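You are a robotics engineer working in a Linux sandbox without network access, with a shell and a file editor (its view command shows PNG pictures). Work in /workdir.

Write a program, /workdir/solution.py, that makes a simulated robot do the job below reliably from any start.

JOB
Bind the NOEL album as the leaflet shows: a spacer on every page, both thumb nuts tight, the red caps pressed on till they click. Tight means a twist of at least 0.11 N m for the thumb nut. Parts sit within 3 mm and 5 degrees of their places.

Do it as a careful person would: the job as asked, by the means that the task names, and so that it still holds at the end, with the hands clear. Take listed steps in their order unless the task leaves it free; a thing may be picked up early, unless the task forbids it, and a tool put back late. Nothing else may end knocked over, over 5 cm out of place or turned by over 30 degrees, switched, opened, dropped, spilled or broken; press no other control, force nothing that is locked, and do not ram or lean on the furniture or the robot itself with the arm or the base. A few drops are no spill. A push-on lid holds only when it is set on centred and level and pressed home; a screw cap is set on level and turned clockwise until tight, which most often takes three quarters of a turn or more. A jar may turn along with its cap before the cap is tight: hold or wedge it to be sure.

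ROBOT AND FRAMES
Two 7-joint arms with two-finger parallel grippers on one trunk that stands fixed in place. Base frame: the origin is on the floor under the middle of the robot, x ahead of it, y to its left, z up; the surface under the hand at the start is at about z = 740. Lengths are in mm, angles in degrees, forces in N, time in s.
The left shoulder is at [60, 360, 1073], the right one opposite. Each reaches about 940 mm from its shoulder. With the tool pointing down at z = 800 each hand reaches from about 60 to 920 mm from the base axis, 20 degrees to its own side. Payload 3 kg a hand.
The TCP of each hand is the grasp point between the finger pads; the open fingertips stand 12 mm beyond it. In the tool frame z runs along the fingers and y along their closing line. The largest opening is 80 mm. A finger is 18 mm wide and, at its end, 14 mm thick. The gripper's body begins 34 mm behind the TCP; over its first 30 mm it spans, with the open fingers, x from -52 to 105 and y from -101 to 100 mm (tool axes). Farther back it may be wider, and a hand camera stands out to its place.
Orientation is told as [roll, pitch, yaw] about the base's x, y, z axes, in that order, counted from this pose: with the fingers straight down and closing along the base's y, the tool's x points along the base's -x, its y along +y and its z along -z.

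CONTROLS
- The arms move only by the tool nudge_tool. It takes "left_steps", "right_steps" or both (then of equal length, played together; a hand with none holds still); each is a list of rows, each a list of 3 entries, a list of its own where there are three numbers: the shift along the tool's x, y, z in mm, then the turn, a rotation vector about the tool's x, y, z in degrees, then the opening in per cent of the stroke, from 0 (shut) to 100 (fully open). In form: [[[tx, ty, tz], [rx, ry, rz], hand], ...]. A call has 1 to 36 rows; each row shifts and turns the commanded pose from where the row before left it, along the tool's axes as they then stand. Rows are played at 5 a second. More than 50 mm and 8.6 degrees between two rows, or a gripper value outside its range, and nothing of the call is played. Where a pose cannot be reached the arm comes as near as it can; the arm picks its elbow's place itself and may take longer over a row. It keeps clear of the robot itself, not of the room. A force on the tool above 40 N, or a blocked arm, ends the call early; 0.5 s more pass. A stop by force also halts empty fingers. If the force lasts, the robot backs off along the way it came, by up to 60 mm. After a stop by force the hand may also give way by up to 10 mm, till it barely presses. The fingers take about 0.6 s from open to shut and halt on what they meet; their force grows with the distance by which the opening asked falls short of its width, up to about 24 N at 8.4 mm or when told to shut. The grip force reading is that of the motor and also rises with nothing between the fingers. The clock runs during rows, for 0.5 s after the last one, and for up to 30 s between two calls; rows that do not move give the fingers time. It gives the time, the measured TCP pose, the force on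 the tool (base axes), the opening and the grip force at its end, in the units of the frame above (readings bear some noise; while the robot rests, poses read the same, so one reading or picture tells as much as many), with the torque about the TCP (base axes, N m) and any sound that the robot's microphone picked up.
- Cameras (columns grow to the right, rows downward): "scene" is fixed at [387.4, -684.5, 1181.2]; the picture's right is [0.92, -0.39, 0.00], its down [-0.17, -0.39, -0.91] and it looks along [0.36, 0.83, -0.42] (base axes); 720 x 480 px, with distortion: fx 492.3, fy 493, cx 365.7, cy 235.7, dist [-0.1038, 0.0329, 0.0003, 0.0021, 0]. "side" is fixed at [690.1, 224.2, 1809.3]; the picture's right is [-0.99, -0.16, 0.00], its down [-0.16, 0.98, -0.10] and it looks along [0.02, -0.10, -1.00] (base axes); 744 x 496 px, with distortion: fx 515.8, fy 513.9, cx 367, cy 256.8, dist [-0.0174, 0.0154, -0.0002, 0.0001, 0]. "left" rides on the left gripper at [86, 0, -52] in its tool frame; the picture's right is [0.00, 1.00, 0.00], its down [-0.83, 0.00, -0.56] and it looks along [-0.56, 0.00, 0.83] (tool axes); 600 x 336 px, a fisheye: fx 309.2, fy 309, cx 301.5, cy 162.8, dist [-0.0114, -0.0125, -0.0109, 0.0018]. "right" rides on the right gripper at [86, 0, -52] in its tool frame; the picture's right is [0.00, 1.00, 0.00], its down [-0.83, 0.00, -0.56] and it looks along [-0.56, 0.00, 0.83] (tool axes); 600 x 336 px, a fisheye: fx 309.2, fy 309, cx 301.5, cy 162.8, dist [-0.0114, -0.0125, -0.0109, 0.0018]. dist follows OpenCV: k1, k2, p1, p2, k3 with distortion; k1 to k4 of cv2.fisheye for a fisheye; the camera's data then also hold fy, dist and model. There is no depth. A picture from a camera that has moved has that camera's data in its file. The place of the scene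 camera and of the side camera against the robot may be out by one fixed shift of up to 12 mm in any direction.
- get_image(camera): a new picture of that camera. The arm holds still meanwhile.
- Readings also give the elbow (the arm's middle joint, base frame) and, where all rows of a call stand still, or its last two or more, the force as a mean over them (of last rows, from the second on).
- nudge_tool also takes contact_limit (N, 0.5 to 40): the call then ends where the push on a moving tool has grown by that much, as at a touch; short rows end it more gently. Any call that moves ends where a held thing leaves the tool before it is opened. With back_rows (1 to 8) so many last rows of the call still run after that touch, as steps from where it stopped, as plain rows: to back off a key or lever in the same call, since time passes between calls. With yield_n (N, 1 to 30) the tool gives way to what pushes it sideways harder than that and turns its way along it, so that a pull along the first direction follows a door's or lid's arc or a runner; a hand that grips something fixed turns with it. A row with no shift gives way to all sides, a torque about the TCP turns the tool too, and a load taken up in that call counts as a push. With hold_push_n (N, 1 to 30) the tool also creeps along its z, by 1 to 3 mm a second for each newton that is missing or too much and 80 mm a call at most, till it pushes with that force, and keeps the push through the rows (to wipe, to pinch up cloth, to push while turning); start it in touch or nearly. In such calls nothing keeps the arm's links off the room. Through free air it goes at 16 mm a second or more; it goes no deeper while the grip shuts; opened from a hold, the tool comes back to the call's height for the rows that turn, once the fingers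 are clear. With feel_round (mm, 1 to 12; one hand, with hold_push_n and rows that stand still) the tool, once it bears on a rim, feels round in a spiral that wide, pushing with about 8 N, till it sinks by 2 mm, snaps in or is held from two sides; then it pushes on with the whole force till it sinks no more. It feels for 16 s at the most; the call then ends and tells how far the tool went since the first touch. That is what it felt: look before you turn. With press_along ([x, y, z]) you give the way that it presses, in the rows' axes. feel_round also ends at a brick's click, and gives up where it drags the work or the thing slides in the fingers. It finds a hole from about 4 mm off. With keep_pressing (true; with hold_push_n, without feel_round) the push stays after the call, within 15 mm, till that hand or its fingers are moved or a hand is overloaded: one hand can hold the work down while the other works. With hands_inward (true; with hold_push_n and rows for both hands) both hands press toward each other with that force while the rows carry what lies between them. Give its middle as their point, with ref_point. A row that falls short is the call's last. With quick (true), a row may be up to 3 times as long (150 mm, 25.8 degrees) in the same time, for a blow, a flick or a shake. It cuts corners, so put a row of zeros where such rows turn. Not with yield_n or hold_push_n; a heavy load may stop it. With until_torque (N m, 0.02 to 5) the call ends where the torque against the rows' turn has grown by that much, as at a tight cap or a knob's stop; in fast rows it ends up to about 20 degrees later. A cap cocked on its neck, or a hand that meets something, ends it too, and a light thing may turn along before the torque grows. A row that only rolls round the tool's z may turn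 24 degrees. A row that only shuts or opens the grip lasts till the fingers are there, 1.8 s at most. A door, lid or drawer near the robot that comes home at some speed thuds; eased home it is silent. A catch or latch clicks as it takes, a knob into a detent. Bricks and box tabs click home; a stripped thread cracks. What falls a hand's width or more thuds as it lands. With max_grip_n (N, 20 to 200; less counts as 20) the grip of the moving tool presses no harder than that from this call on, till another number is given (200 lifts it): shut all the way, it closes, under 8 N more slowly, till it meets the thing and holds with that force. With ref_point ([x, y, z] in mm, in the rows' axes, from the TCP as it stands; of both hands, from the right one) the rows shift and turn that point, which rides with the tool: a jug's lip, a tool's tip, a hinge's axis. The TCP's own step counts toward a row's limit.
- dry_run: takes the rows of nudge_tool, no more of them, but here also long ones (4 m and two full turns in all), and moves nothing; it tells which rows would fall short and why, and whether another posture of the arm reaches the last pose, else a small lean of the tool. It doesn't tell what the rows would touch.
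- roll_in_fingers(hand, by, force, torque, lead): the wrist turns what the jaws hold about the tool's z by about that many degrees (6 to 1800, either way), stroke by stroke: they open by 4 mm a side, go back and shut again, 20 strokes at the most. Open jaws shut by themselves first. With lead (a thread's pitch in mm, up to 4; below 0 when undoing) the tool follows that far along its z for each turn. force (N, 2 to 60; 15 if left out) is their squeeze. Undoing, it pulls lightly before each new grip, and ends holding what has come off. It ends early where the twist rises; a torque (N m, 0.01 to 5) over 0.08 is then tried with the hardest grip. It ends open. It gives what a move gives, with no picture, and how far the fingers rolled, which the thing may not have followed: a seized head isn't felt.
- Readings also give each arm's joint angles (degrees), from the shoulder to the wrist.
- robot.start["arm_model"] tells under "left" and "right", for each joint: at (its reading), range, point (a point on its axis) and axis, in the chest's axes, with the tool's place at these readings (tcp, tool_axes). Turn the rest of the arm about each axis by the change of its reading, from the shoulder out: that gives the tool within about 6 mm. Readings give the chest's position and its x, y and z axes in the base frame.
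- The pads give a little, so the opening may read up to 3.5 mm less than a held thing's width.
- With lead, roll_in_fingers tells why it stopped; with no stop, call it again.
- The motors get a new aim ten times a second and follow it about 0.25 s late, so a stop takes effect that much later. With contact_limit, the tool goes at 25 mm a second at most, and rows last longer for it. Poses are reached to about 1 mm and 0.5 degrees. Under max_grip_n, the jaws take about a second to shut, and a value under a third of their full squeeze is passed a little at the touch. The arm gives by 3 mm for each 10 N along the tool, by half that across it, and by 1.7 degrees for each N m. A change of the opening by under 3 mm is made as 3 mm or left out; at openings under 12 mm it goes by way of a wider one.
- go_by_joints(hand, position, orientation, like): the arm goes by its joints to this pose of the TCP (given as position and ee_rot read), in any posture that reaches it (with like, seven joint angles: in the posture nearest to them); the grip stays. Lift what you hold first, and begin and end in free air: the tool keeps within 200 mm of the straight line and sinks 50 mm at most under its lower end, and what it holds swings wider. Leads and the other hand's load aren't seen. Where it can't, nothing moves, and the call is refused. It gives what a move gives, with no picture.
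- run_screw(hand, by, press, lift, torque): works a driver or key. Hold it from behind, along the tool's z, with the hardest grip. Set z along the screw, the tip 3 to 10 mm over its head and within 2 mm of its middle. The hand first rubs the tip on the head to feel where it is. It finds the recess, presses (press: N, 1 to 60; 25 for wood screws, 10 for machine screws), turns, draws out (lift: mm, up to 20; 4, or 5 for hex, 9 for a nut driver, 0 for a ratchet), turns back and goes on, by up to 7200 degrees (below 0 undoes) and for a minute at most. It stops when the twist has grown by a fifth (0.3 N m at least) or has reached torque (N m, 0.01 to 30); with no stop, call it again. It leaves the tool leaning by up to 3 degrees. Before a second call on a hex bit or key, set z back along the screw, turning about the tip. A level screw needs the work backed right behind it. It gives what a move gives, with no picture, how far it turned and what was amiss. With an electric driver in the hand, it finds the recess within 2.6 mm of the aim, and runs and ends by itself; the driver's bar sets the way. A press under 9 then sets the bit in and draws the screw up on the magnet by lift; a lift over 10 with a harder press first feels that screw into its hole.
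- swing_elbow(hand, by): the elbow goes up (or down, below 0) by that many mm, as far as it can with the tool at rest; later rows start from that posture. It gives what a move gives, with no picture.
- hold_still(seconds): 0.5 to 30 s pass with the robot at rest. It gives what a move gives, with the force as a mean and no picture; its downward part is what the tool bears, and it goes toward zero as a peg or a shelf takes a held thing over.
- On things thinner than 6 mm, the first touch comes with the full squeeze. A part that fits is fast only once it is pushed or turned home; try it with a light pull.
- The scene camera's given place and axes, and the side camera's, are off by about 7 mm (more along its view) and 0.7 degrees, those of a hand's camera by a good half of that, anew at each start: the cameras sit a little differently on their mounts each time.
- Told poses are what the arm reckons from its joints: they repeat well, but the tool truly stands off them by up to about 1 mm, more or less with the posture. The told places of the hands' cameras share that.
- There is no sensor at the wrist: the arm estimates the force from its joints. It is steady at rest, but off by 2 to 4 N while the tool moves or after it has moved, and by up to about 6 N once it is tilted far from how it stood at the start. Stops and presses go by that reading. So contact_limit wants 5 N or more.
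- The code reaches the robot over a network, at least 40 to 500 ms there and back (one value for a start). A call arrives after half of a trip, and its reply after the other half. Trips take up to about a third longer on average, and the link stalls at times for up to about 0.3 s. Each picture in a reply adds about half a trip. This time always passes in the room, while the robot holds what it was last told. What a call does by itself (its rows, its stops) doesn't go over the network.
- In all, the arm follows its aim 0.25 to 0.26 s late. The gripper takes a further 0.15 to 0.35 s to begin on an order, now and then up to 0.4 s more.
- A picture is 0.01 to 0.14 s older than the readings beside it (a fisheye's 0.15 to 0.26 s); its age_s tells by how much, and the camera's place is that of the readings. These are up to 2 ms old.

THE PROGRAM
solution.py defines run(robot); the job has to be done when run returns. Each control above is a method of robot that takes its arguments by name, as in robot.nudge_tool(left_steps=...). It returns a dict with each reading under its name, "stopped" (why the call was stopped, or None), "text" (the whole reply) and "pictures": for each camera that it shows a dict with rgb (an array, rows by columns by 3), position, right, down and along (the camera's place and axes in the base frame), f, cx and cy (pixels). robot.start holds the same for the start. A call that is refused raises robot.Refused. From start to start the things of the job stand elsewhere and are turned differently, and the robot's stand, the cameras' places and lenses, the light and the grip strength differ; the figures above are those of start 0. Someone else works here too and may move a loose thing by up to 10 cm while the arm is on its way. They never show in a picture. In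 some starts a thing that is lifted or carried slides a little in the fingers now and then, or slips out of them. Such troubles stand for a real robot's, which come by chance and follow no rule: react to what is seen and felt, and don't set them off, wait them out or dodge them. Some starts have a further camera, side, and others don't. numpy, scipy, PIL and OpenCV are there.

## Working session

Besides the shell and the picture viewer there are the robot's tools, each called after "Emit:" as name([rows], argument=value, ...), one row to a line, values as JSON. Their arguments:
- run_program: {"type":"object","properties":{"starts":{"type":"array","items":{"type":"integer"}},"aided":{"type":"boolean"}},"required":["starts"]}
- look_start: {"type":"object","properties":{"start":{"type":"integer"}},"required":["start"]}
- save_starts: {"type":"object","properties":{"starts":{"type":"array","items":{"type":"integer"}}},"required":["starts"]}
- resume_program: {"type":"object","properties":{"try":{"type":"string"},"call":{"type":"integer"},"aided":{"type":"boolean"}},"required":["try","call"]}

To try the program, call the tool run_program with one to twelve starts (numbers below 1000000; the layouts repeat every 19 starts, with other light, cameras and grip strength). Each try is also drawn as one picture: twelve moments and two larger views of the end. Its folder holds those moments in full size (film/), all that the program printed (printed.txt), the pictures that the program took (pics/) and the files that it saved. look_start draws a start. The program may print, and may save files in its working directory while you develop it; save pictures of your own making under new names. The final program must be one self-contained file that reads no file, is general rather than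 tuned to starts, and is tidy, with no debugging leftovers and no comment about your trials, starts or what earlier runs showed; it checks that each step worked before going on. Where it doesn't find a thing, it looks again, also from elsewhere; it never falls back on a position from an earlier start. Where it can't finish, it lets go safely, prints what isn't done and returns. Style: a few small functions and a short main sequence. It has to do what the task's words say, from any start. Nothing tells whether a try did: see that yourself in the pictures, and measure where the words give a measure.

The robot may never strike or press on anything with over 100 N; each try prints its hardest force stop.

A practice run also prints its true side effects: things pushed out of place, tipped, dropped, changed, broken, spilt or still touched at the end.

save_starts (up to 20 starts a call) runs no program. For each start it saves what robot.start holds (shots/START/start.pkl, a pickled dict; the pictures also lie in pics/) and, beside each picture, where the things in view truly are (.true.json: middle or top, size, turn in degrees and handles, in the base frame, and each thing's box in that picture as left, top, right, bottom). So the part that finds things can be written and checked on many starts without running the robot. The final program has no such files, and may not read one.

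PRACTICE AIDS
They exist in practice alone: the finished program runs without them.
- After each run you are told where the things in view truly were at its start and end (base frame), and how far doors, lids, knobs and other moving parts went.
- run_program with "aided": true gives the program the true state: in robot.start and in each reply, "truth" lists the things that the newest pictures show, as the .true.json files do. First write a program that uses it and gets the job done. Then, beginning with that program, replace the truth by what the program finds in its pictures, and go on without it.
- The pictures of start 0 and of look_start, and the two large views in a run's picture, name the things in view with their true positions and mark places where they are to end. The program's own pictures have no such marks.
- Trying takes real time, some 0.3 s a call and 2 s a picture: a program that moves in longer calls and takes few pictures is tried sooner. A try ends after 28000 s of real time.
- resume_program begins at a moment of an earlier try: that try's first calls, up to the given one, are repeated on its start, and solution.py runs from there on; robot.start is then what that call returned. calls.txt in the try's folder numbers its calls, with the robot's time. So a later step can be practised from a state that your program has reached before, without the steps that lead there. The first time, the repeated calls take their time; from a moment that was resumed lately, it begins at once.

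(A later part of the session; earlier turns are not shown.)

Emit:
resume_program(try="016_start5", call=255, aided=true)

```text
start 5: the program ran to its end; ended at 1406 s after 416 calls; force stops 0; side effects: none; picture: runs/018_start5/film.png
truly, at the start (base frame, mm): album page middle [840.0, 270.0, 756.0], turned -90.0 degrees; spacer strip middle [680.0, 75.0, 755.0], turned -90.0 degrees; album page middle [840.0, -290.0, 756.0], turned -90.0 degrees; spacer strip middle [680.0, 15.0, 755.0], turned -90.0 degrees; album page middle [750.0, 255.0, 756.0], turned -90.0 degrees; spacer strip middle [680.0, -45.0, 755.0], turned -90.0 degrees; album page middle [750.0, -275.0, 756.0], turned -90.0 degrees; spacer strip middle [680.0, -105.0, 755.0], turned -90.0 degrees; plaid front cover middle [655.0, 235.0, 758.0], turned -90.0 degrees; label plate middle [655.0, -220.0, 754.0], turned -90.0 degrees; thumb nut middle [575.0, -321.0, 746.0], turned -147.0 degrees; brad cap middle [737.0, -408.0, 750.0], turned 127.0 degrees; thumb nut middle [698.0, -383.0, 752.0], turned 36.0 degrees; brad cap middle [695.0, -202.0, 750.0], turned 145.0 degrees; project board middle [750.0, -15.0, 746.0], turned -90.0 degrees; album back cover middle [810.0, -15.0, 765.0], turned -90.0 degrees
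truly, at the end (base frame, mm): album page middle [811.0, -15.0, 752.0], turned -90.0 degrees; spacer strip middle [811.0, 87.0, 753.0], turned -90.0 degrees; album page middle [811.0, 1.0, 759.0], turned -90.0 degrees; spacer strip middle [812.0, 88.0, 760.0], turned -91.0 degrees; album page middle [811.0, 18.0, 765.0], turned -91.0 degrees; spacer strip middle [812.0, 88.0, 766.0], turned -91.0 degrees; album page middle [809.0, 34.0, 771.0], turned -92.0 degrees; spacer strip middle [811.0, 88.0, 773.0], turned -92.0 degrees; plaid front cover middle [809.0, 50.0, 780.0], turned -92.0 degrees; label plate middle [809.0, 35.0, 779.0], turned -92.0 degrees; thumb nut middle [832.0, 88.0, 784.0], turned -122.0 degrees; brad cap middle [810.0, 56.0, 785.0], turned 67.0 degrees; thumb nut middle [790.0, 88.0, 784.0], turned 109.0 degrees; brad cap middle [808.0, 14.0, 785.0], turned 83.0 degrees; tea towel middle [922.0, -595.0, 761.0], its own corners [[1002.0, -704.0, 748.0], [925.0, -681.0, 748.0], [803.0, -514.0, 741.0], [987.0, -628.0, 773.0]], 20% lying open
```

Emit:
resume_program(try="016_start16", call=237, aided=true)

```text
start 16: the program ran to its end; ended at 1324 s after 470 calls; force stops 0; side effects: none; picture: runs/019_start16/film.png
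truly, at the start (base frame, mm): album page middle [840.0, 320.0, 756.0], turned -90.0 degrees; spacer strip middle [680.0, 125.0, 755.0], turned -90.0 degrees; album page middle [840.0, -240.0, 756.0], turned -90.0 degrees; spacer strip middle [680.0, 65.0, 755.0], turned -90.0 degrees; album page middle [750.0, 305.0, 756.0], turned -90.0 degrees; spacer strip middle [680.0, 5.0, 755.0], turned -90.0 degrees; album page middle [750.0, -225.0, 756.0], turned -90.0 degrees; spacer strip middle [680.0, -55.0, 755.0], turned -90.0 degrees; plaid front cover middle [655.0, 285.0, 758.0], turned -90.0 degrees; label plate middle [655.0, -170.0, 754.0], turned -90.0 degrees; thumb nut middle [602.0, -378.0, 752.0], turned -31.0 degrees; brad cap middle [696.0, -152.0, 750.0], turned 20.0 degrees; thumb nut middle [730.0, -129.0, 752.0], turned -91.0 degrees; brad cap middle [740.0, -90.0, 750.0], turned -137.0 degrees; project board middle [750.0, 35.0, 746.0], turned -90.0 degrees; album back cover middle [810.0, 35.0, 765.0], turned -90.0 degrees
truly, at the end (base frame, mm): album page middle [809.0, 39.0, 752.0], turned -90.0 degrees; spacer strip middle [808.0, 141.0, 753.0], turned -90.0 degrees; album page middle [808.0, 55.0, 759.0], turned -90.0 degrees; spacer strip middle [808.0, 141.0, 760.0], turned -90.0 degrees; album page middle [808.0, 71.0, 765.0], turned -90.0 degrees; spacer strip middle [808.0, 141.0, 766.0], turned -90.0 degrees; album page middle [807.0, 87.0, 772.0], turned -91.0 degrees; spacer strip middle [808.0, 141.0, 773.0], turned -91.0 degrees; plaid front cover middle [807.0, 102.0, 780.0], turned -93.0 degrees; label plate middle [806.0, 88.0, 779.0], turned -93.0 degrees; thumb nut middle [829.0, 140.0, 784.0], turned 172.0 degrees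; brad cap middle [807.0, 108.0, 785.0], turned -52.0 degrees; thumb nut middle [787.0, 140.0, 784.0], turned 98.0 degrees; brad cap middle [805.0, 66.0, 785.0], turned -149.0 degrees; tea towel middle [922.0, -545.0, 761.0], its own corners [[1003.0, -654.0, 748.0], [925.0, -631.0, 748.0], [803.0, -463.0, 741.0], [987.0, -578.0, 773.0]], 20% lying open
[252] Mishap: the thumb nut slid in the fingers
[275] Mishap: the thumb nut slid in the fingers
[292] Mishap: stopped in row 5 (left hand): the held thing left the tool; the commanded pose is now the measured one
[319] Mishap: the thumb nut slid in the fingers
[592] Mishap: the cap slid in the fingers
[615] Mishap: the cap slid in the fingers
[647] Mishap: the cap did not go onto its pin
```

```bash
cd /workdir && ls && wc -l src/*.py && cat build.sh && cat src/f_job.py
```

```text
build.sh
dv.py
e.py
ed.py
lib.py
pics
runs
sheet.py
shots
solution.py
src
src_bak_013
src_bak_015
start0
states.py
t1.py
t10.py
t11.py
t12.py
t13.py
t14.py
t2.py
t3.py
t4.py
t5.py
t6.py
t7.py
t8.py
t9.py
tools_dump.py
v
vis0.py
   296 src/a_geom.py
   242 src/b_vision.py
    36 src/base0.py
   234 src/c_hand.py
   184 src/d_bench.py
    69 src/d_measure.py
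    11 src/e1.py
    43 src/e2.py
    23 src/e3.py
     8 src/e4.py
    75 src/e5.py
    29 src/e6.py
   149 src/e_plan.py
   471 src/f_job.py
    24 src/x1.py
    83 src/x2.py
    15 src/x3.py
     7 src/x4.py
     1 src/y_states.py
   123 src/z_dev.py
  2123 total
#!/bin/bash
# build.sh [dev|final] [extra files]
cd /workdir; m=$1; shift
if [ "$m" = final ]; then cat src/[a-h]_*.py > solution.py; else cat src/[a-h]_*.py src/z_dev.py "$@" > solution.py; fi
python3 -c "exec(compile(open('solution.py').read(),'solution.py','exec'))" && wc -l solution.py


# ------------------------------------------------------------------ the job

class Job:
    def __init__(self, robot):
        self.robot = robot
        self.hands = [Hand(robot, "left"), Hand(robot, "right")]
        self.hand = self.binder = self.bench = self.load = self.held = None
        self.level = 0.0

    def use(self, hand):
        """Let one hand work, with the other out of its way."""
        for other in self.hands:
            if other is not hand:
                other.park()
        self.hand, hand.parked = hand, False
        return hand

    def go(self, goal):
        """Travel to a tool pose, just high enough to clear everything on the way."""
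        hand, points = self.hand, underside(0, 80)
        if isinstance(self.load, Flat):
            points = np.vstack([points, carry(self.held, outline(self.load.ends, self.load.half, 0.1, -self.load.thick)[:, :3])])
        ground, need = self.bench.ground([self.load], 9), BOARD_TOP + 24 + FINGER
        for pose in hand.path(hand.pose, goal, 12):
            there = carry(pose, points)
            need = max(need, pose[2, 3] + (ground(there) - there[:, 2]).max() + 10)
        hand.travel(goal, need)

    # ---- finding things

    def overview(self, hand, along, across=-20):
        """A picture of the board from above."""
        spot = carry(self.bench.board.pose, [along, across, 255])
        self.use(hand).travel(frame(spot, 180) @ spin(y=25) @ DOWN, 900)
        return hand.look()

    def survey(self):
        """Calibrate both cameras and find all parts."""
        pictures = self.robot.start["pictures"]
        bench = self.bench = Bench(find_board([hand.view(pictures[hand.name]) for hand in self.hands]))
        views = []
        for hand in self.hands[::-1]:
            yaw = calibrate(self.use(hand), bench.board.pose @ shift(-150 * hand.side, -35))
            bench.board.pose = frame(bench.board.pose[:3, 3], yaw)
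            views += [self.overview(hand, -along * hand.side) for along in (340, 110)]
        doubt = (9, 9, 0.2, 0.05, 0.05, 0.3)
        rough, _ = fit(views[1], edges_of(bench.board), bench.board.pose, (21, 21, 0, 0, 0, 0), doubt)
        bench.move_board(refine(views, edges_of(bench.board), rough, doubt)[0])
        bench.find_flats(views, bench.flats, [yaw % 180])
        bench.note_rests()
        for part in bench.flats:
            self.locate(part)
        self.find_posts()
        for knob in bench.knobs:
            self.find_knob(knob, views, 0.6, [])

    def follow_board(self):
        """The board is loose: see where it has slid to."""
        board = self.bench.board
        view = self.overview(self.hand, -300 * self.hand.side)
        pose, agreed = fit(view, edges_of(board), board.pose, (15, 15, 0, 0, 0, 2), (9, 9, 0.2, 0.05, 0.05, 1))
        if agreed > 0.5:
            self.bench.move_board(pose)

    def nearest(self, point):
        """The hands, the one that reaches a point more easily first."""
        return sorted(self.hands, key=lambda hand: -hand.slack(shift(*point) @ DOWN))

    def find_knob(self, knob, views, least, barren):
        """Look closely where pictures from above suggest a nut or cap. Places without it are noted as barren."""
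        for likelihood, point in self.bench.knob_spots(views, knob)[:8]:
            if knob.pose is None and likelihood > least and all(norm(point - other) > 10 for other in barren):
                hand = self.use(self.nearest(point)[0])
                hand.opening = 45
                self.go(hand.leaning(frame(point + [0, 0, 56], hand.heading(point) - 20 * hand.side) @ DOWN, most=25))
                knob.pose = measure_knob(hand.look(), knob, frame(point), self.bench)
                barren.append(point)

    def locate(self, part, near=None):
        """Search for a part whose place is not known: first near a point, then all over."""
        bench, barren = self.bench, []
        rounds = [(0.56, (300, 80, -80, -300), -20), (0.48, (400, 220, 20, -160, -340), -90), (0.3, (360, 130, -130, -340), 30)]
        if near is not None:
            along = np.clip(carry(inv(bench.board.pose), near)[0], -380, 380)
            rounds.insert(0, (0.6, (along - 35, along + 35), -40))
        for least, alongs, across in rounds:
            if part.pose is not None:
                return
            views = []
            for along in alongs:
                side = np.sign(carry(bench.board.pose, [along, 0, 0])[1] + 120 * self.hand.side)
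                views.append(self.overview(self.hands[int(side < 0)], along, across))
            if isinstance(part, Flat):
                bench.find_flats(views, [part])
            else:
                self.find_knob(part, views, least, barren)
        if part.pose is None:
            raise Trouble(f"the {part.name} was not found")

    def find_posts(self):
        """Measure the back cover from close by; the hand that reaches its posts best will bind."""
        back = self.bench.back
        ends = [back.pose, back.pose @ shift(2 * back.middle) @ spin(z=180)]
        for end in sorted(ends, key=lambda pose: -pose[:3, 0] @ self.bench.board.pose[:3, 0]):
            goal = end @ shift(50, 0, 65) @ DOWN
            self.binder = self.use(max(self.hands, key=lambda hand: hand.slack(goal)))
            self.binder.travel(self.binder.leaning(goal), 840)
            view = self.binder.look()
            pose, agreed = fit(view, edges_of(back), end, (6, 6, 0, 0, 0, 1.5), (5, 5, 2, 0.3, 0.3, 2))
            if min(agreed, refine([view], lambda eye: post_edges(eye, 2), pose, [0.3] * 6)[1]) > 0.4:
                back.pose = levelled(pose)
                return
        raise Trouble("the posts were not found")

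    def inspect(self, part, grip):
        """Look at a loose part from just above a grip. Tells whether it lies about as was thought."""
        hand, before = self.hand, part.pose
        hand.opening = part.width + SPARE if isinstance(part, Flat) else 45
        lying = isinstance(part, Knob) and abs(part.pose[2, 2]) < 0.5
        self.go(end_on(hand, part) if lying else hand.leaning(shift(z=30) @ part.pose @ grip))
        view = hand.look()
        part.pose = (measure_flat if isinstance(part, Flat) else measure_knob)(view, part, before, self.bench)
        if part.pose is None:
            self.locate(part, before[:3, 3])
            return False
        if part is self.bench.cover:
            part.pattern = tints(view, part, part.pose)
        change = six_of(inv(before) @ part.pose)
        return norm(change[:3]) < 7 and norm(change[3:]) < 8 and serves(hand, self.bench.ground([part]), part, part.pose @ grip, 1)

    # ---- moving things

    def pick(self, part, grip):
        hand, bench, goal = self.hand, self.bench, part.pose @ grip
        hand.opening = part.width + SPARE
        hand.move(shift(z=15) @ goal, pace=15, rest=1)
        bare = isinstance(part, Flat) and goal[2, 3] - FINGER < BOARD_TOP + 1.5
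        if not (hand.feel(shift(z=-3) @ goal, 5, pace=2) if bare else hand.feel(goal)):
            hand.settle([0, 0, 0], goal[:3, 3], 0.7)
        elif hand.pose[2, 3] < goal[2, 3] + 1.5:
            hand.lift(0.5)
        else:
            bench.note_bump(hand.pose, hand.width)
            raise Trouble(f"the fingers met something beside the {part.name}")
        hand.grip(0)
        if not hand.holds(part):
            raise Trouble(f"the fingers missed the {part.name}")
        self.load, self.held, part.fallen, bench.bumps = part, inv(hand.pose) @ part.pose, False, []
        if isinstance(part, Knob):
            self.check_load(hand.look())
        hand.lift(22)
        if isinstance(part, Flat):
            self.check_load(hand.look())

    def check_load(self, view):
        """Measure how the part sits in the fingers."""
        hand, part = self.hand, self.load
        if not hand.holds(part):
            raise Trouble(f"the {part.name} is not in the fingers")
        pose, agreed = (measure_held_flat if isinstance(part, Flat) else measure_held_knob)(view, part, self.held)
        if agreed < 0.4:
            raise Trouble(f"the {part.name} sits badly in the fingers")
        self.held = inv(hand.pose) @ pose

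    def release(self, rise=30):
        self.hand.grip(self.load.width + SPARE - 2)
        self.load = None
        self.hand.lift(rise)

    def put(self, pose, stand):
        """Set the load down in a pose, from which it comes to stand in another."""
        hand = self.hand
        self.go(hand.leaning(shift(z=14) @ pose @ inv(self.held)))
        with contextlib.suppress(Trouble):
            self.check_load(hand.look())
        hand.feel(shift(z=0.4) @ hand.leaning(pose @ inv(self.held)), 6)
        self.load.pose = stand
        self.release()

    def relay(self, part, finals):
        """Bring a part to a better place, if there is a way to. It stays if it is not where it was thought."""
        plan = relay_plan(self.bench, self.nearest(part.centre), self.binder, part, finals)
        if plan:
            hand, grip, release, stand = plan
            self.use(hand)
            if self.inspect(part, grip):
                self.pick(part, grip)
                self.put(release, stand)
        return plan is not None

    def make_room(self, part):
        """Move the nut or cap that is most in the way of a part, or else the part itself."""
        bench = self.bench
        busy = bench.busy([])
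        knobs = [knob for knob in bench.known(bench.flats + bench.rests + bench.bound)
                 if busy(knob.centre) or norm(knob.centre - part.centre) < 45]
        if bench.bumps:
            bench.bumps = []
        elif not any(self.relay(knob, []) for knob in sorted(knobs, key=lambda knob: norm(knob.centre - part.centre))):
            raise Trouble(f"there is no way to take the {part.name}")

    def fetch(self, part, seat):
        """Get a part into the binding hand, held so that it can go to its seat."""
        finals = final_grips(self.binder, part, seat)
        for _ in range(10):
            self.locate(part)
            if isinstance(part, Flat) and part.middle == 0 and part.pose[:3, 0] @ seat[:3, 0] < 0:
                part.pose = part.pose @ spin(z=180)
            grip = first_serving(self.binder, self.bench.ground([part]), part, part.pose, finals)
            if grip is not None:
                self.use(self.binder)
                if self.inspect(part, grip):
                    return self.pick(part, grip)
            elif not self.relay(part, finals):
                self.make_room(part)
        raise Trouble(f"the {part.name} could not be fetched")

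    # ---- mishaps

    def let_go(self):
        """Put back what the hand still holds and get it clear. Gives the part that it has lost, if any."""
        hand, part = self.hand, self.load
        if part and hand.holds(part):
            hand.grip(0)
        if part and hand.holds(part):
            return self.put(part.pose, part.pose)
        if part:
            self.load, part.pose, part.fallen = None, None, True
        hand.grip(max(hand.opening, hand.width + 10))
        hand.lift(30)
        return part

    def recover(self):
        spot = self.hand.pose[:3, 3]
        lost = self.let_go()
        self.follow_board()
        if lost:
            self.locate(lost, spot)

    def attempt(self, action, *args):
        """Carry out a step, again if it goes wrong. Tells whether it was done."""
        for tries in range(8):
            try:
                if tries:
                    self.recover()
                action(*args)
                return True
            except (Trouble, self.robot.Refused) as trouble:
                print("Mishap:", trouble)
        return False

    def stand_clear(self):
        with contextlib.suppress(Trouble, self.robot.Refused):
            self.let_go()
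            self.hand.park()

    # ---- binding

    def aim(self, pose, lowest):
        """The tool pose that holds the load in a pose, leant enough to go on down to the lowest one."""
        tool = self.hand.leaning(lowest @ inv(self.held), lowest[:3, 3])
        return self.hand.leaning(shift(*pose[:3, 3] - lowest[:3, 3]) @ tool, pose[:3, 3])

    def follow_album(self, view, base):
        """The album has play in its jig: see where the posts or the front cover now are."""
        bench = self.bench
        view = view.without((part.pose, part.extent) for part in bench.bound if part in [bench.label, *bench.knobs])
        if self.load:
            view.hide(self.hand.pose @ self.held, *self.load.extent)
        for reach in (5, 14):
            if base is bench.cover:
                pose, agreed = trace(view, base, base.pose, reach + 1)
            else:
                posts = functools.partial(post_edges, bottom=self.level + 1)
                pose, agreed = fit(view, posts, base.pose, (reach, reach, 0, 0, 0, 0), (4, 4, 0.7, 0.05, 0.05, 0.4))
            if agreed > 0.35:
                return bench.move_album(levelled(pose) @ inv(base.pose))
        raise Trouble("the album is not where it was")

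    def hover(self, base, seat, over, aside):
        """Sight the load and the pins from aside, then hold it just over them. The poses are in the base's frame."""
        hand = self.hand
        self.go(self.aim(base.pose @ shift(*aside) @ over, base.pose @ seat))
        view = hand.look()
        self.check_load(view)
        self.follow_album(view, base)
        goal = self.aim(base.pose @ shift(z=2.5) @ over, base.pose @ seat)
        hand.move(goal, pace=12, rest=2)
        hand.settle(self.held[:3, 3], (goal @ self.held)[:3, 3])

    def thread(self, part, base, seat, tips, aside):
        """Lower a flat part over two pins of the base. The seat and the pins' tips are in the base's frame."""
        hand, over = self.hand, shift(z=tips + part.thick - seat[2, 3]) @ seat
        for _ in range(4):
            self.hover(base, seat, over, aside)
            hand.feel(shift(z=-6.5) @ hand.pose, 6, pace=2)
            self.check_load(hand.look())
            if (inv(base.pose @ over) @ hand.pose @ self.held)[2, 3] < -2.2:
                break
            hand.lift(10)
        else:
            raise Trouble(f"the {part.name} did not go onto its pins")
        self.lower(part, base.pose @ seat)
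        self.release(35)
        self.check_seat(part)

    def lower(self, part, seat):
        """Slide the flat part in the fingers down its pins, from a little aside if it catches."""
        hand, goal = self.hand, self.aim(seat, seat)
        goal = shift(z=max(0.6, 1.0 - gap(self.bench.ground([part], 0.5), goal, part))) @ goal
        for aside in ((0, 0), (0.8, 0), (-0.8, 0), (0, 0.8), (0, -0.8)):
            if hand.pose[2, 3] < goal[2, 3] + 1.5:
                break
            if any(aside):
                hand.move(shift(*(goal - hand.pose)[:2, 3] + aside, 2) @ hand.pose)
            hand.feel(shift(*aside) @ goal, 10, pace=5, rest=0)
        part.pose = seat

    def check_seat(self, part):
        """See that a flat part has come down into its seat, and take it as part of the album."""
        for _ in range(2):
            pose, agreed = measure_seated(self.hand.look(), part)
            if agreed > 0.35 and pose[2, 3] < part.pose[2, 3] + 3:
                part.pose = levelled(pose) if part is self.bench.cover else part.pose
                return self.bench.bound.append(part)
            self.hand.lift(15)
        part.pose = pose if agreed > 0.5 else part.pose
        raise Trouble(f"the {part.name} does not lie in its seat")

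    def stack(self, part):
        """Put a page, a spacer or the front cover on the posts."""
        back, seat = self.bench.back, shift(z=self.level + part.thick)
        self.fetch(part, back.pose @ seat)
        self.thread(part, back, seat, POST, (24, 0, 6))
        self.level += part.thick

    def label(self):
        """Put the label on the front cover's brads."""
        label, cover = self.bench.label, self.bench.cover
        seat = shift(np.mean(BRADS), 0, label.thick)
        self.fetch(label, cover.pose @ seat)
        self.thread(label, cover, seat, BRAD, (30, 0, 25))

    def set_on(self, knob, seat, tip):
        """Bring the nut or cap in the fingers down until it touches its pin. The seat is in the front cover's frame."""
        hand, held = self.hand, self.held
        away = -22 * (seat @ inv(held))[:2, 0]
        self.hover(self.bench.cover, seat, shift(z=tip - seat[2, 3]) @ seat, (*away, 12))
        self.check_load(hand.look())
        if norm((self.held - held)[:3, 3]) > 0.9:
            raise Trouble(f"the {knob.name} slid in the fingers")
        hand.feel(shift(z=-8) @ hand.pose, 5, pace=1.5)

    def leave(self, knob, tip):
        """Take the nut or cap in the fingers as part of the album, if it has gone over the tip of its pin."""
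        pose = self.hand.pose @ self.held
        if pose[2, 3] > self.bench.cover.pose[2, 3] + tip - 0.3:
            raise Trouble(f"the {knob.name} did not go onto its pin")
        knob.pose = levelled(pose)
        self.bench.bound.append(knob)
        self.hand.grip(knob.width + SPARE - 2)
        self.load = None

    def gauge(self, knob, spot):
        """How high a nut or cap stands over its seat at a spot of the front cover."""
        bench, hand = self.bench, self.use(self.binder)
        if norm((hand.pose - knob.pose)[:3, 3]) > 50:
            hand.opening = 30
            self.go(hand.leaning(bench.cover.pose @ frame(spot) @ shift(z=45) @ DOWN))
        for _ in range(2):
            view = hand.look()
            self.follow_album(view, bench.cover)
            seat = bench.cover.pose @ frame(spot)
            pose, agreed = fit(view, edges_of(knob), seat @ shift(z=2.5), (0, 0, 3, 0, 0, 0), (0.3, 0.3, 3, 0.1, 0.1, 0.1))
            if agreed > 0.4:
                knob.pose = shift(z=max(0, pose[2, 3] - seat[2, 3])) @ seat
                return pose[2, 3] - seat[2, 3]
            hand.lift(20)
        bench.bound.remove(knob)
        knob.fallen = True
        raise Trouble(f"the {knob.name} is not on its pin")

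    def start_nut(self, nut, spot):
        """Set a thumb nut on the post at a spot of the front cover and give it its first turn."""
        hand, cover = self.binder, self.bench.cover
        axis = screwing_axis(hand, cover.pose @ frame(spot))
        self.fetch(nut, axis)
        angle, start = longest_stroke(hand, axis, inv(self.held))
        seat = inv(cover.pose) @ start
        self.set_on(nut, seat, STUD)
        hand.screw(cover.pose @ seat, angle, 1.2)
        self.leave(nut, STUD)

    def regrip(self, nut, spot):
        """Take a nut that is on its post anew. Gives its height, its axis and the angle that the hand can turn."""
        hand, cover = self.binder, self.bench.cover
        axis = screwing_axis(hand, cover.pose @ frame(spot))
        grips = [knob_grip(3 - pitch / 7, pitch) for pitch in (0, -4, -8, -12, -16)]
        angle, start, grip = max(((*longest_stroke(hand, axis, grip), grip) for grip in grips), key=lambda plan: plan[0])
        start = inv(cover.pose) @ start
        hand.move(shift(z=(nut.pose - axis)[2, 3]) @ cover.pose @ start @ grip, pace=10, rest=2)
        height = self.gauge(nut, spot)
        hand.settle([0, 0, 0], (shift(z=max(height, 0)) @ cover.pose @ start @ grip)[:3, 3])
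        hand.grip(0)
        return height, cover.pose @ start, angle

    def screw(self, nut, spot):
        """Screw a thumb nut down until two more turns hardly lower it, and the hand feels a twist well over the one asked."""
        hand, turned, heights = self.binder, 0, {}
        if nut not in self.bench.bound:
            self.start_nut(nut, spot)
        else:
            self.gauge(nut, spot)
        while turned < 5500:
            heights[turned], axis, angle = self.regrip(nut, spot)
            earlier = [height for then, height in heights.items() if then <= turned - 700]
            if heights[turned] < 1.6 and earlier and earlier[-1] < heights[turned] + 0.7:
                tight = hand.screw(axis, angle, 0, until_torque=0.16)
            else:
                tight = hand.screw(axis, angle, 1.2 * (heights[turned] > 3.6)) and False
            hand.grip(nut.width + SPARE - 2)
            if tight:
                hand.lift(30)
                return self.follow_board()
            turned += max(angle, 60)
        raise Trouble("the thumb nut does not get tight")

    def press(self, cap, spot):
        """Press a cap onto the brad at a spot of the front cover until it clicks."""
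        hand, cover, clicks = self.binder, self.bench.cover, self.binder.clicks
        seats = [frame(spot, yaw) for yaw in range(0, 360, 10)]
        if cap not in self.bench.bound:
            self.fetch(cap, cover.pose @ frame(spot))
            seat = easiest_seat(hand, self.bench.ground([cap]), cap, [cover.pose @ seat for seat in seats], inv(self.held))
            self.set_on(cap, inv(cover.pose) @ seat, BRAD)
            hand.push(28)
            self.leave(cap, BRAD)
            hand.lift(20)
        for tries in range(4):
            if self.gauge(cap, spot) < 0.9 and (hand.clicks > clicks or tries > 1):
                return
            self.tap(cap, spot)
        raise Trouble("the cap does not click home")

    def tap(self, cap, spot):
        """Press on the top of a cap with the fingers shut."""
        hand, tips = self.use(self.binder), shift(z=cap.height + FINGER) @ DOWN
        seats = [cap.pose @ spin(z=yaw) for yaw in range(0, 360, 10)]
        goal = hand.leaning(easiest_seat(hand, self.bench.ground(), cap, seats, tips) @ tips, cap.centre)
        hand.opening = 0
        hand.travel(shift(z=4) @ goal, goal[2, 3] + 8)
        hand.feel(shift(z=-3) @ goal, 5, pace=1.5)
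        hand.push(30)
        hand.lift(12)
        hand.grip(30)


def run(robot):
    job = Job(robot)
    surveyed, bench = job.attempt(job.survey), job.bench
    spacers = sorted(bench.spacers, key=lambda spacer: -job.binder.side * spacer.centre[1]) if surveyed else bench.spacers
    steps = [(part, job.stack, part) for part in [*itertools.chain(*zip(bench.pages, spacers)), bench.cover]]
    steps += [(nut, job.screw, nut, (0, y, 0)) for nut, y in zip(bench.nuts, (-PITCH, PITCH))]
    steps += [(bench.label, job.label)]
    steps += [(cap, job.press, cap, (x, 0, bench.label.thick)) for cap, x in zip(bench.caps, BRADS)]
    while surveyed and steps and job.attempt(*steps[0][1:]):
        steps.pop(0)
    job.stand_clear()
    print("Not done: " + ", ".join(part.name for part, *_ in steps) if steps else "The album is bound.")
```

```bash
cd /workdir && cat src/c_hand.py && cat t9.py && cat src/z_dev.py && cat src/x4.py
```

```text
# ------------------------------------------------------------------ the hands

ARM, WRIST, OFFSET = 719.4, 207.0, 88.0  # shoulder to wrist; wrist to TCP along and across the tool
FINGER = 12.0                            # the fingertips stand this far beyond the TCP
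CAMERA = (86.2, 0, -51.6)                # the camera's place on the tool


class Hand:
    """One arm with its gripper and its camera."""

    def __init__(self, robot, name):
        self.robot, self.name = robot, name
        self.side = 1 if name == "left" else -1
        self.shoulder = np.add(robot.start["chest position"], robot.start["arm_model"][name]["point"][0])
        self.mount, self.gains, self.rise, self.bias = np.eye(4), np.ones(3), 0.0, np.zeros(3)
        self.opening, self.parked, self.clicks = 80.0, False, 0
        self.read(robot.start)

    def read(self, reply):
        self.reply = reply
        pose = shift(*reply[self.name + "_position"])
        pose[:3, :3] = Rotation.from_euler("xyz", reply[self.name + "_ee_rot"], degrees=True).as_matrix()
        self.pose = shift(*self.bias + [0, 0, self.rise]) @ pose @ DOWN
        self.width = reply[self.name + "_width"]
        self.force = np.array(reply[self.name + "_force"])
        self.clicks += any(sound in reply["text"] for sound in ("snap", "click"))
        return reply["stopped"]

    def view(self, picture):
        camera = shift(*picture["position"])
        camera[:3, :3] = Rotation.from_matrix(np.c_[picture["right"], picture["down"], picture["along"]]).as_matrix()
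        picture = {**picture, "rgb": np.minimum(picture["rgb"] * self.gains, 255).astype(np.uint8)}
        return View(picture, shift(z=self.rise) @ camera @ self.mount, self.pose, self.width)

    def look(self):
        """Take a picture, and bring the tool's reading into line with the camera's."""
        picture = self.robot.get_image(camera=self.name)["pictures"][self.name]
        miss = np.add(picture["position"], [0, 0, self.rise]) - carry(self.pose, CAMERA)
        self.bias, self.pose = self.bias + miss, shift(*miss) @ self.pose
        return self.view(picture)

    def heading(self, point):
        """The direction from the shoulder to a point."""
        return np.degrees(np.arctan2(point[1] - self.shoulder[1], point[0] - self.shoulder[0]))

    def twist(self, pose):
        """How far the last joint stands from the middle of its range, which is 164 either way."""
        return wrap(lean_and_yaw(pose @ DOWN)[1] - self.heading(pose[:3, 3]) + 45 * self.side)

    def slack(self, pose):
        """By how much the arm is longer than this pose needs."""
        to_shoulder = self.shoulder + [0, 0, self.rise] - carry(pose, [0, 0, -WRIST])
        along = to_shoulder @ pose[:3, 2]
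        return ARM - np.hypot(along, np.sqrt(to_shoulder @ to_shoulder - along ** 2) - OFFSET)

    def can(self, pose, leeway=0.0):
        return self.slack(pose) >= 6 - 2 * leeway and abs(self.twist(pose)) <= 156 + 4 * leeway

    def leaning(self, pose, pivot=None, most=12.0):
        """The pose, leant about the pivot toward the shoulder as far as the arm's length asks."""
        pivot = pose[:3, 3] if pivot is None else pivot
        axis = carry(spin(z=self.heading(pivot)), [0, -1, 0])
        for angle in np.arange(0, most + 0.1, 0.25):
            leant = about(pivot, spin(*axis * angle)) @ pose
            if self.slack(leant) >= 6:
                break
        return leant

    def path(self, start, goal, pace):
        """Poses on a straight line, turning the way that the wrist allows."""
        (lean0, yaw0), (lean1, _) = lean_and_yaw(start @ DOWN), lean_and_yaw(goal @ DOWN)
        turn = (self.twist(goal) + self.heading(goal[:3, 3])) - (self.twist(start) + self.heading(start[:3, 3]))
        way = goal[:3, 3] - start[:3, 3]
        count = int(np.ceil(max(norm(way) / pace, np.hypot(turn, norm(lean1 - lean0)) / 7.5, 1e-6)))
        shares = np.arange(1, count + 1) / count
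        if count > 2:
            shares = np.r_[0.4 / count, shares[:-1], 1 - 0.4 / count, 1]
        return [shift(*start[:3, 3] + s * way) @ spin(*lean0 + s * (lean1 - lean0)) @ spin(z=yaw0 + s * turn) @ DOWN
                for s in shares]

    def play(self, poses, **options):
        """Run through the poses. Gives the reason if that ended early."""
        poses = [self.pose] + list(poses)
        sixes = [six_of(inv(a) @ b).round(3).tolist() for a, b in zip(poses, poses[1:])]
        rows = [[six[:3], six[3:], self.opening / 0.8] for six in sixes]
        for i in range(0, len(rows), 36):
            if self.read(self.robot.nudge_tool(**{self.name + "_steps": rows[i:i + 36]}, **options)):
                break
        return self.reply["stopped"]

    def move(self, *goals, pace=40.0, rest=0):
        poses = [self.pose]
        for goal in goals:
            poses += self.path(poses[-1], goal, pace)
        if self.play(poses[1:] + poses[-1:] * rest):
            raise Trouble(self.reply["stopped"])
        if norm(self.pose[:3, 3] - poses[-1][:3, 3]) > 8:
            raise Trouble(f"the {self.name} hand fell short of its goal")

    def feel(self, goal, limit=8.0, pace=4.0, rest=2):
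        """Move slowly toward the goal. Tells whether something was touched on the way."""
        poses = self.path(self.pose, goal, pace)
        return bool(self.play(poses + poses[-1:] * rest, contact_limit=limit))

    def lift(self, height, pace=12.0):
        self.move(shift(z=height) @ self.pose, pace=pace, rest=2)

    def travel(self, goal, height):
        """Go to the goal by way of a height, and come to rest there."""
        way = [shift(z=height - pose[2, 3]) @ pose for pose in (self.pose, goal) if pose[2, 3] < height - 1]
        self.move(*way, goal, rest=2)

    def settle(self, point, target, within=0.4):
        """Shift until a point that rides with the tool stands at the target."""
        for _ in range(4):
            miss = target - carry(self.pose, point)
            if norm(miss[:2]) < within and abs(miss[2]) < 2 * within:
                break
            self.move(shift(*miss) @ self.pose, rest=1)

    def grip(self, opening):
        self.opening = float(np.clip(opening, 0, 80))
        self.play([self.pose])

    def holds(self, part):
        return -4 < self.width - part.width < 2

    def bearing(self, depth):
        """The shift with which the tool bears straight down; under load the arm also gives outward."""
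        return shift(*depth * carry(spin(z=self.heading(self.pose[:3, 3])), [-0.5, 0, -1]))

    def push(self, force):
        """Press straight down until something clicks or the force is reached, and ease off again."""
        start, clicks, asked = self.pose[:3, 3], self.clicks, np.zeros(3)
        for _ in range(18):
            change = shift(*(start - self.pose[:3, 3]) * [0.5, 0.5, 0]) @ self.bearing(2)
            asked += change[:3, 3]
            if self.play([change @ self.pose] * 3):
                raise Trouble(self.reply["stopped"])
            if self.clicks > clicks or self.force[2] > force:
                break
        strain = start + asked - self.pose[:3, 3]
        self.play([shift(*-share * strain) @ self.pose for share in (0.25, 0.5, 0.75, 1, 1)])

    def screw(self, axis, angle, load, **options):
        """Turn clockwise down a thread, bearing on it by a depth. Tells whether the turn ended early."""
        if load:
            self.play([self.bearing(load) @ self.pose] * 3)
        return self.play([axis @ shift(z=-LEAD * a / 360) @ spin(z=-a) @ inv(axis) @ self.pose
                          for a in np.arange(7.5, angle + 1, 7.5)], **options)

    def park(self):
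        if not self.parked:
            self.travel(frame((560, 420 * self.side, 900), -30 * self.side) @ DOWN, 850)
        self.parked = True


@functools.cache
def underside(width, opening):
    """Points of the hand that face the table, for the fingers' sweep from an opening to a width."""
    def patch(xs, ys, z, spacing):
        return list(itertools.product(*[np.linspace(*r, int(np.ptp(r) / spacing) + 2) for r in (xs, ys)], [z]))

    points = patch((-9, 9), (width / 2, opening / 2 + 14), FINGER, 3) + patch((-13, 13), (width / 2 + 7, opening / 2 + 29), -8, 5)
    points += patch((-30, 30), (0, 100), -34, 7) + patch((-52, -30), (0, 40), -41, 7)
    points += patch((30, 93), (0, 30), -45, 7) + patch((110, 110), (0, 30), -69, 7)
    return np.vstack([points, np.multiply(points, [1, -1, 1])])


def find_board(views):
    """The middle of the blue board, turned along its length."""
    votes = 0
    for view in views:
        image, valid, points = view.plan(frame((750, 0, BOARD_TOP)), (400, 800), 4)
        blue = blueness(cv2.blur(image, (3, 3)))
        limit = np.mean(np.percentile(blue[valid], [50, 95]))
        votes = votes + valid * np.where(blue > limit, 1.0, -0.6) / (norm(points - view.camera[:3, 3], axis=2) / 400) ** 2
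    best = []
    for yaw in range(-135, -44, 3):
        shape = cv2.boxPoints(((120, 120), (BOARD_SIZE[1] / 4, BOARD_SIZE[0] / 4), -yaw))
        kernel = cv2.fillConvexPoly(np.zeros((241, 241), np.float32), shape.astype(np.int32), 1)
        score = cv2.filter2D(np.clip(votes, -1, 1).astype(np.float32), -1, kernel, borderType=cv2.BORDER_CONSTANT)
        best.append((score.max(), tuple(points.reshape(-1, 3)[score.argmax()]), yaw))
    return frame(*max(best)[1:])


def calibrate(hand, spot):
    """Find the camera's true seat on the hand, and the board's height, from the grid around spot."""
    sightings, lattice, guess = [], spot, np.zeros(12)

    def misses(x):
        return np.concatenate([(view.project(carry(lattice @ step(x[6:]), nodes), view.camera @ step(x[:6])) - pixels).ravel()
                               for view, nodes, pixels in sightings] + [x * [0.1, 0.1, 0.1, 1, 1, 1, 0, 0, 0.02, 3, 3, 0]])

    for turn, pitch in ((0, 0), (45, 25), (90, 0), (135, -10), (170, 25)):
        goal = frame(spot[:3, 3] + [0, 0, 85], hand.heading(spot[:3, 3]) - hand.side * turn) @ spin(y=pitch) @ DOWN
        hand.travel(goal, 830)
        if not sightings:
            hand.gains = hand.gains * colour_gains(hand.look(), spot)
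        told = hand.look()
        view = View(told.lens, told.camera @ step(guess[:6]), told.tool, hand.width)
        points = crossings(view, lattice @ step(guess[6:]))
        if len(points) < 8:
            continue
        if not sightings:
            lattice = first_lattice(view, points, lattice)
        pixels = view.project(points)
        local = carry(inv(lattice @ step(guess[6:])), view.onto(pixels, (lattice @ step(guess[6:]))[2, 3]))
        phase = np.angle(np.exp(2j * np.pi * local / GRID).mean(0)) * GRID / (2 * np.pi)
        sightings.append((told, np.round((local - phase) / GRID) * GRID * [1, 1, 0], pixels))
        result = optimize.least_squares(misses, guess, loss="cauchy", f_scale=0.7)
        guess = result.x
    if len(sightings) < 4 or np.median(np.abs(result.fun)) > 0.6:
        raise Trouble(f"the {hand.name} camera could not be calibrated")
    hand.mount = hand.mount @ step(guess[:6])
    hand.rise += BOARD_TOP - (lattice @ step(guess[6:]))[2, 3]
    hand.read(hand.reply)
    return yaw_of(lattice @ step(guess[6:]))


def first_lattice(view, points, rough):
    """The grid's height, direction and one of its crossings, from the steps between crossings."""
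    steps = (points[:, None] - points)[..., :2].reshape(-1, 2)
    steps = steps[np.abs(norm(steps, axis=1) / GRID - 1) < 0.22]
    if len(steps) < 8:
        raise Trouble("the board's grid is not in view")
    eye = view.camera[:3, 3]
    points = eye + (points - eye) * GRID / np.median(norm(steps, axis=1))
    yaw = yaw_of(rough) + np.median(wrap(4 * (np.degrees(np.arctan2(steps[:, 1], steps[:, 0])) - yaw_of(rough)))) / 4
    pose = frame(points.mean(0), yaw)
    phase = np.angle(np.exp(2j * np.pi * carry(inv(pose), points) / GRID).mean(0))
    return pose @ shift(*phase[:2] * GRID / (2 * np.pi))

import pickle,sys,numpy as np
T=pickle.load(open(f'runs/{sys.argv[1]}/truth.pkl','rb'))
a,b=int(sys.argv[2]),int(sys.argv[3])
if len(sys.argv)>4: print([t for c,n,tr in T if c>a for t in tr if t['name']=='thumb nut'][0]); print([t for c,n,tr in T if c>a for t in tr if t['name']=='plaid front cover'][0])
last=None
for c,n,tr in T:
    if a<=c<=b and n=='get_image':
        g=lambda name,f=lambda t:True:[t for t in tr if t['name']==name and f(t)]
        nuts=sorted(g('thumb nut',lambda t:t['centre'][2]>775),key=lambda t:t['centre'][0])
        s=lambda t:'%s %s'%(t['centre'],t.get('yaw',t.get('turn')))
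        print(c,'nuts',*[s(t) for t in nuts],'| cover',*[s(t) for t in g('plaid front cover')],'| L',*[s(t) for t in g('album page',lambda t:t['centre'][2]<754)],'| board',*[str(t.get('centre',t.get('top'))) for t in g('project board')])


# ---- development harness
import pickle, time, traceback, sys
np.set_printoptions(precision=2, suppress=True, linewidth=200)
DEV = dict(n=0, calls=0, t0=time.time(), job=None)
def desc(T): return None if T is None else np.r_[T[:3, 3], lean_and_yaw(T)[0][:2], lean_and_yaw(T)[1]]
import builtins
def log(*a):
    with open('log.txt', 'a') as f: builtins.print(f"[{DEV['calls']}]", *a, file=f)
def print(*a): log(*a); builtins.print(f"[{DEV['calls']}]", *[str(x)[:300] for x in a])
class Proxy:
    def __init__(s, robot): s._r = robot; s.start = robot.start; s.Refused = robot.Refused
    def __getattr__(s, name):
        f = getattr(s._r, name)
        def call(**k):
            r = f(**k); DEV['calls'] += 1; DEV['time'] = r.get('time', DEV.get('time'))
            if r.get('truth'): DEV.setdefault('truth', []).append((DEV['calls'], name, r['truth']))
            if r.get('stopped'): log('  stop', str(r['stopped'])[:110])
            for line in r['text'].splitlines():
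                if any(w in line.lower() for w in ('sound', 'click', 'thud', 'crack', 'heard')): log('  SOUND', line[:150])
            return r
        return call
_look = Hand.look
def look(h):
    v = _look(h); DEV['n'] += 1; who = sys._getframe(1).f_code.co_name
    job = DEV['job']
    if who != 'calibrate' or 0:
        pickle.dump(dict(lens=v.lens, camera=v.camera, tool=v.tool, width=h.width, held=job and job.held, load=job and job.load and job.load.name,
                         poses=job and job.bench and [(p.name, p.pose) for p in job.bench.flats + job.bench.knobs + [job.bench.board]]), open(f"{DEV['n']:03d}_{who}.pkl", 'wb'))
    return v
Hand.look = look
_fit = fit
def fit(view, model, pose, reach, doubt):
    r = _fit(view, model, pose, reach, doubt); who = sys._getframe(1).f_code.co_name
    if who not in ('find_flats', 'fit_flat', 'measure_knob', '<listcomp>', '<genexpr>') and not DEV.get('quiet'): log(f"  #{DEV['n']} {who}", six_of(inv(pose) @ r[0]), round(r[1], 2))
    return r
_trace = trace
def trace(view, part, pose, *a):
    r = _trace(view, part, pose, *a); log(f"  #{DEV['n']} trace", six_of(inv(pose) @ r[0])[[0, 1, 2, 5]], round(float(r[1]), 2)); return r
def freeze(job):
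    def enc(o):
        if isinstance(o, (Job, Bench, Hand, Flat, Knob)):
            if id(o) not in ids:
                ids[id(o)] = len(ids); table[ids[id(o)]] = (type(o).__name__, {k: enc(v) for k, v in vars(o).items() if k not in ('robot', 'reply')})
            return ('@', ids[id(o)])
        if isinstance(o, list): return [enc(x) for x in o]
        return o
    ids, table = {}, {}
    enc(job); pickle.dump((table, DEV['n']), open(f"state_{DEV['calls']}.pkl", 'wb'))
def thaw(robot):
    import base64, zlib
    states = pickle.loads(zlib.decompress(base64.b64decode(STATES)))
    miss = lambda st: min(norm(carry(d['pose'], CAMERA) - (robot.start['pictures'][d['name']]['position'] if d['name'] in robot.start['pictures'] else 9999)) if 'left_position' not in robot.start else norm(d['pose'][:3, 3] - robot.start[d['name'] + '_position']) + abs(st[2] - robot.start['time']) for c, d in st[1][0].values() if c == 'Hand')
    path, (table, DEV['n']), _ = min(states, key=miss); DEV['calls'] = int(path.split('_')[-1][:-4]); log('thaw', path, list(robot.start)[:5])
    objs = {i: object.__new__(globals()[c]) for i, (c, _) in table.items()}
    def dec(o):
        if isinstance(o, tuple) and len(o) == 2 and isinstance(o[0], str) and o[0] == '@': return objs[o[1]]
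        if isinstance(o, list): return [dec(x) for x in o]
        return o
    for i, (c, d) in table.items():
        vars(objs[i]).update({k: dec(v) for k, v in d.items()})
        if c in ('Job', 'Hand'): objs[i].robot = robot
        if c == 'Hand': vars(objs[i]).setdefault('bias', np.zeros(3)); vars(objs[i]).setdefault('clicks', 0)
        if c == 'Bench': vars(objs[i]).setdefault('bumps', [])
    DEV['job'] = objs[0]
    return objs[0]
_mk = measure_knob
def measure_knob(view, knob, rough, bench):
    r = _mk(view, knob, rough, bench); log(f"  #{DEV['n']} knob", knob.name, desc(r), 'was', rough[:3, 3]); return r
def traced(name, state=False):
    f = getattr(Job, name)
    def g(job, *a, **k):
        DEV['job'] = job
        if state: freeze(job)
        log(name, *[x.name for x in a if hasattr(x, 'name')], *([job.hand.name] if job.hand else []), f"t={DEV.get('time')} real={time.time() - DEV['t0']:.0f}" if state else '')
        return f(job, *a, **k)
    setattr(Job, name, g)
for _n in ('survey', 'stack', 'screw', 'press', 'label', 'finish'):
    if hasattr(Job, _n): traced(_n, True)
def _wrap(cls, name, show):
    f = getattr(cls, name)
    def g(o, *a, **k):
        r = f(o, *a, **k); log('  ' + name, *show(o, r, *a)); return r
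    setattr(cls, name, g)
_wrap(Hand, 'screw', lambda h, r, axis, angle, t: (angle, t, 'stall', r and r[:18], 'F', h.force))
_wrap(Hand, 'push', lambda h, r, f: (h.pose[:3, 3], 'F', h.force, 'clicks', h.clicks))
_wrap(Job, 'gauge', lambda j, r, *a: (round(r, 2),))
_wrap(Job, 'set_on', lambda j, r, *a: (six_of(inv(j.bench.cover.pose @ frame(a[1][:3, 3])) @ j.hand.pose @ j.held)[:3],))
_wrap(Job, 'follow_board', lambda j, r: (desc(j.bench.board.pose),))
_locate = Job.locate
def locate(job, part, near=None):
    lost = part.pose is None; _locate(job, part, near)
    if lost: log('  located', part.name, desc(part.pose), 'near', near)
Job.locate = locate
DROP = dict(p=0.0, left=0)
_go = Job.go
def go(job, goal):
    h = job.hand
    if job.load is None or DROP['left'] <= 0 or RNG.random() > DROP['p']: return _go(job, goal)
    DROP['left'] -= 1; play = h.play
    def broken(poses, **o):
        poses = [h.pose] + list(poses); k = int(RNG.integers(1, len(poses)))
        sixes = [six_of(inv(a) @ b).round(3).tolist() for a, b in zip(poses, poses[1:])][:k + 1][:36]
        h.read(h.robot.nudge_tool(**{h.name + '_steps': [[s[:3], s[3:], 0 if i < k - 1 else min(100, (job.load.width + 6) / 0.8)] for i, s in enumerate(sixes)]}))
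        del h.play; h.grip(min(80, job.load.width + 8)); h.grip(0); log('  INJECTED DROP', job.load.name, 'row', k, 'of', len(poses), desc(h.pose @ job.held))
        raise Trouble('injected drop')
    h.play = broken
    _go(job, goal)
Job.go = go
for _n in ('pick', 'put', 'thread', 'recover', 'tap'):
    if hasattr(Job, _n): traced(_n)
_run = run
def run(robot):
    global RNG
    RNG = np.random.default_rng(int(abs(robot.start.get('left_position', [1, 1])[1]) * 1000))
    try:
        (globals().get('experiment') or _run)(Proxy(robot))
    except Exception:
        log(traceback.format_exc()); builtins.print(traceback.format_exc()[-400:])
    if DEV['job']: freeze(DEV['job'])
    if DEV.get('truth'): pickle.dump(DEV['truth'], open('truth.pkl', 'wb'))
    log('END', DEV.get('time'), round(time.time() - DEV['t0']))
def experiment(robot):
    job=thaw(robot); b=job.bench
    steps = [(nut, job.screw, nut, (0, y, 0)) for nut, y in zip(b.nuts, (-PITCH, PITCH))]
    steps += [(b.label, job.label)]
    steps += [(cap, job.press, cap, (x, 0, b.label.thick)) for cap, x in zip(b.caps, BRADS)]
    while steps and job.attempt(*steps[0][1:]): steps.pop(0)
    job.stand_clear()
```

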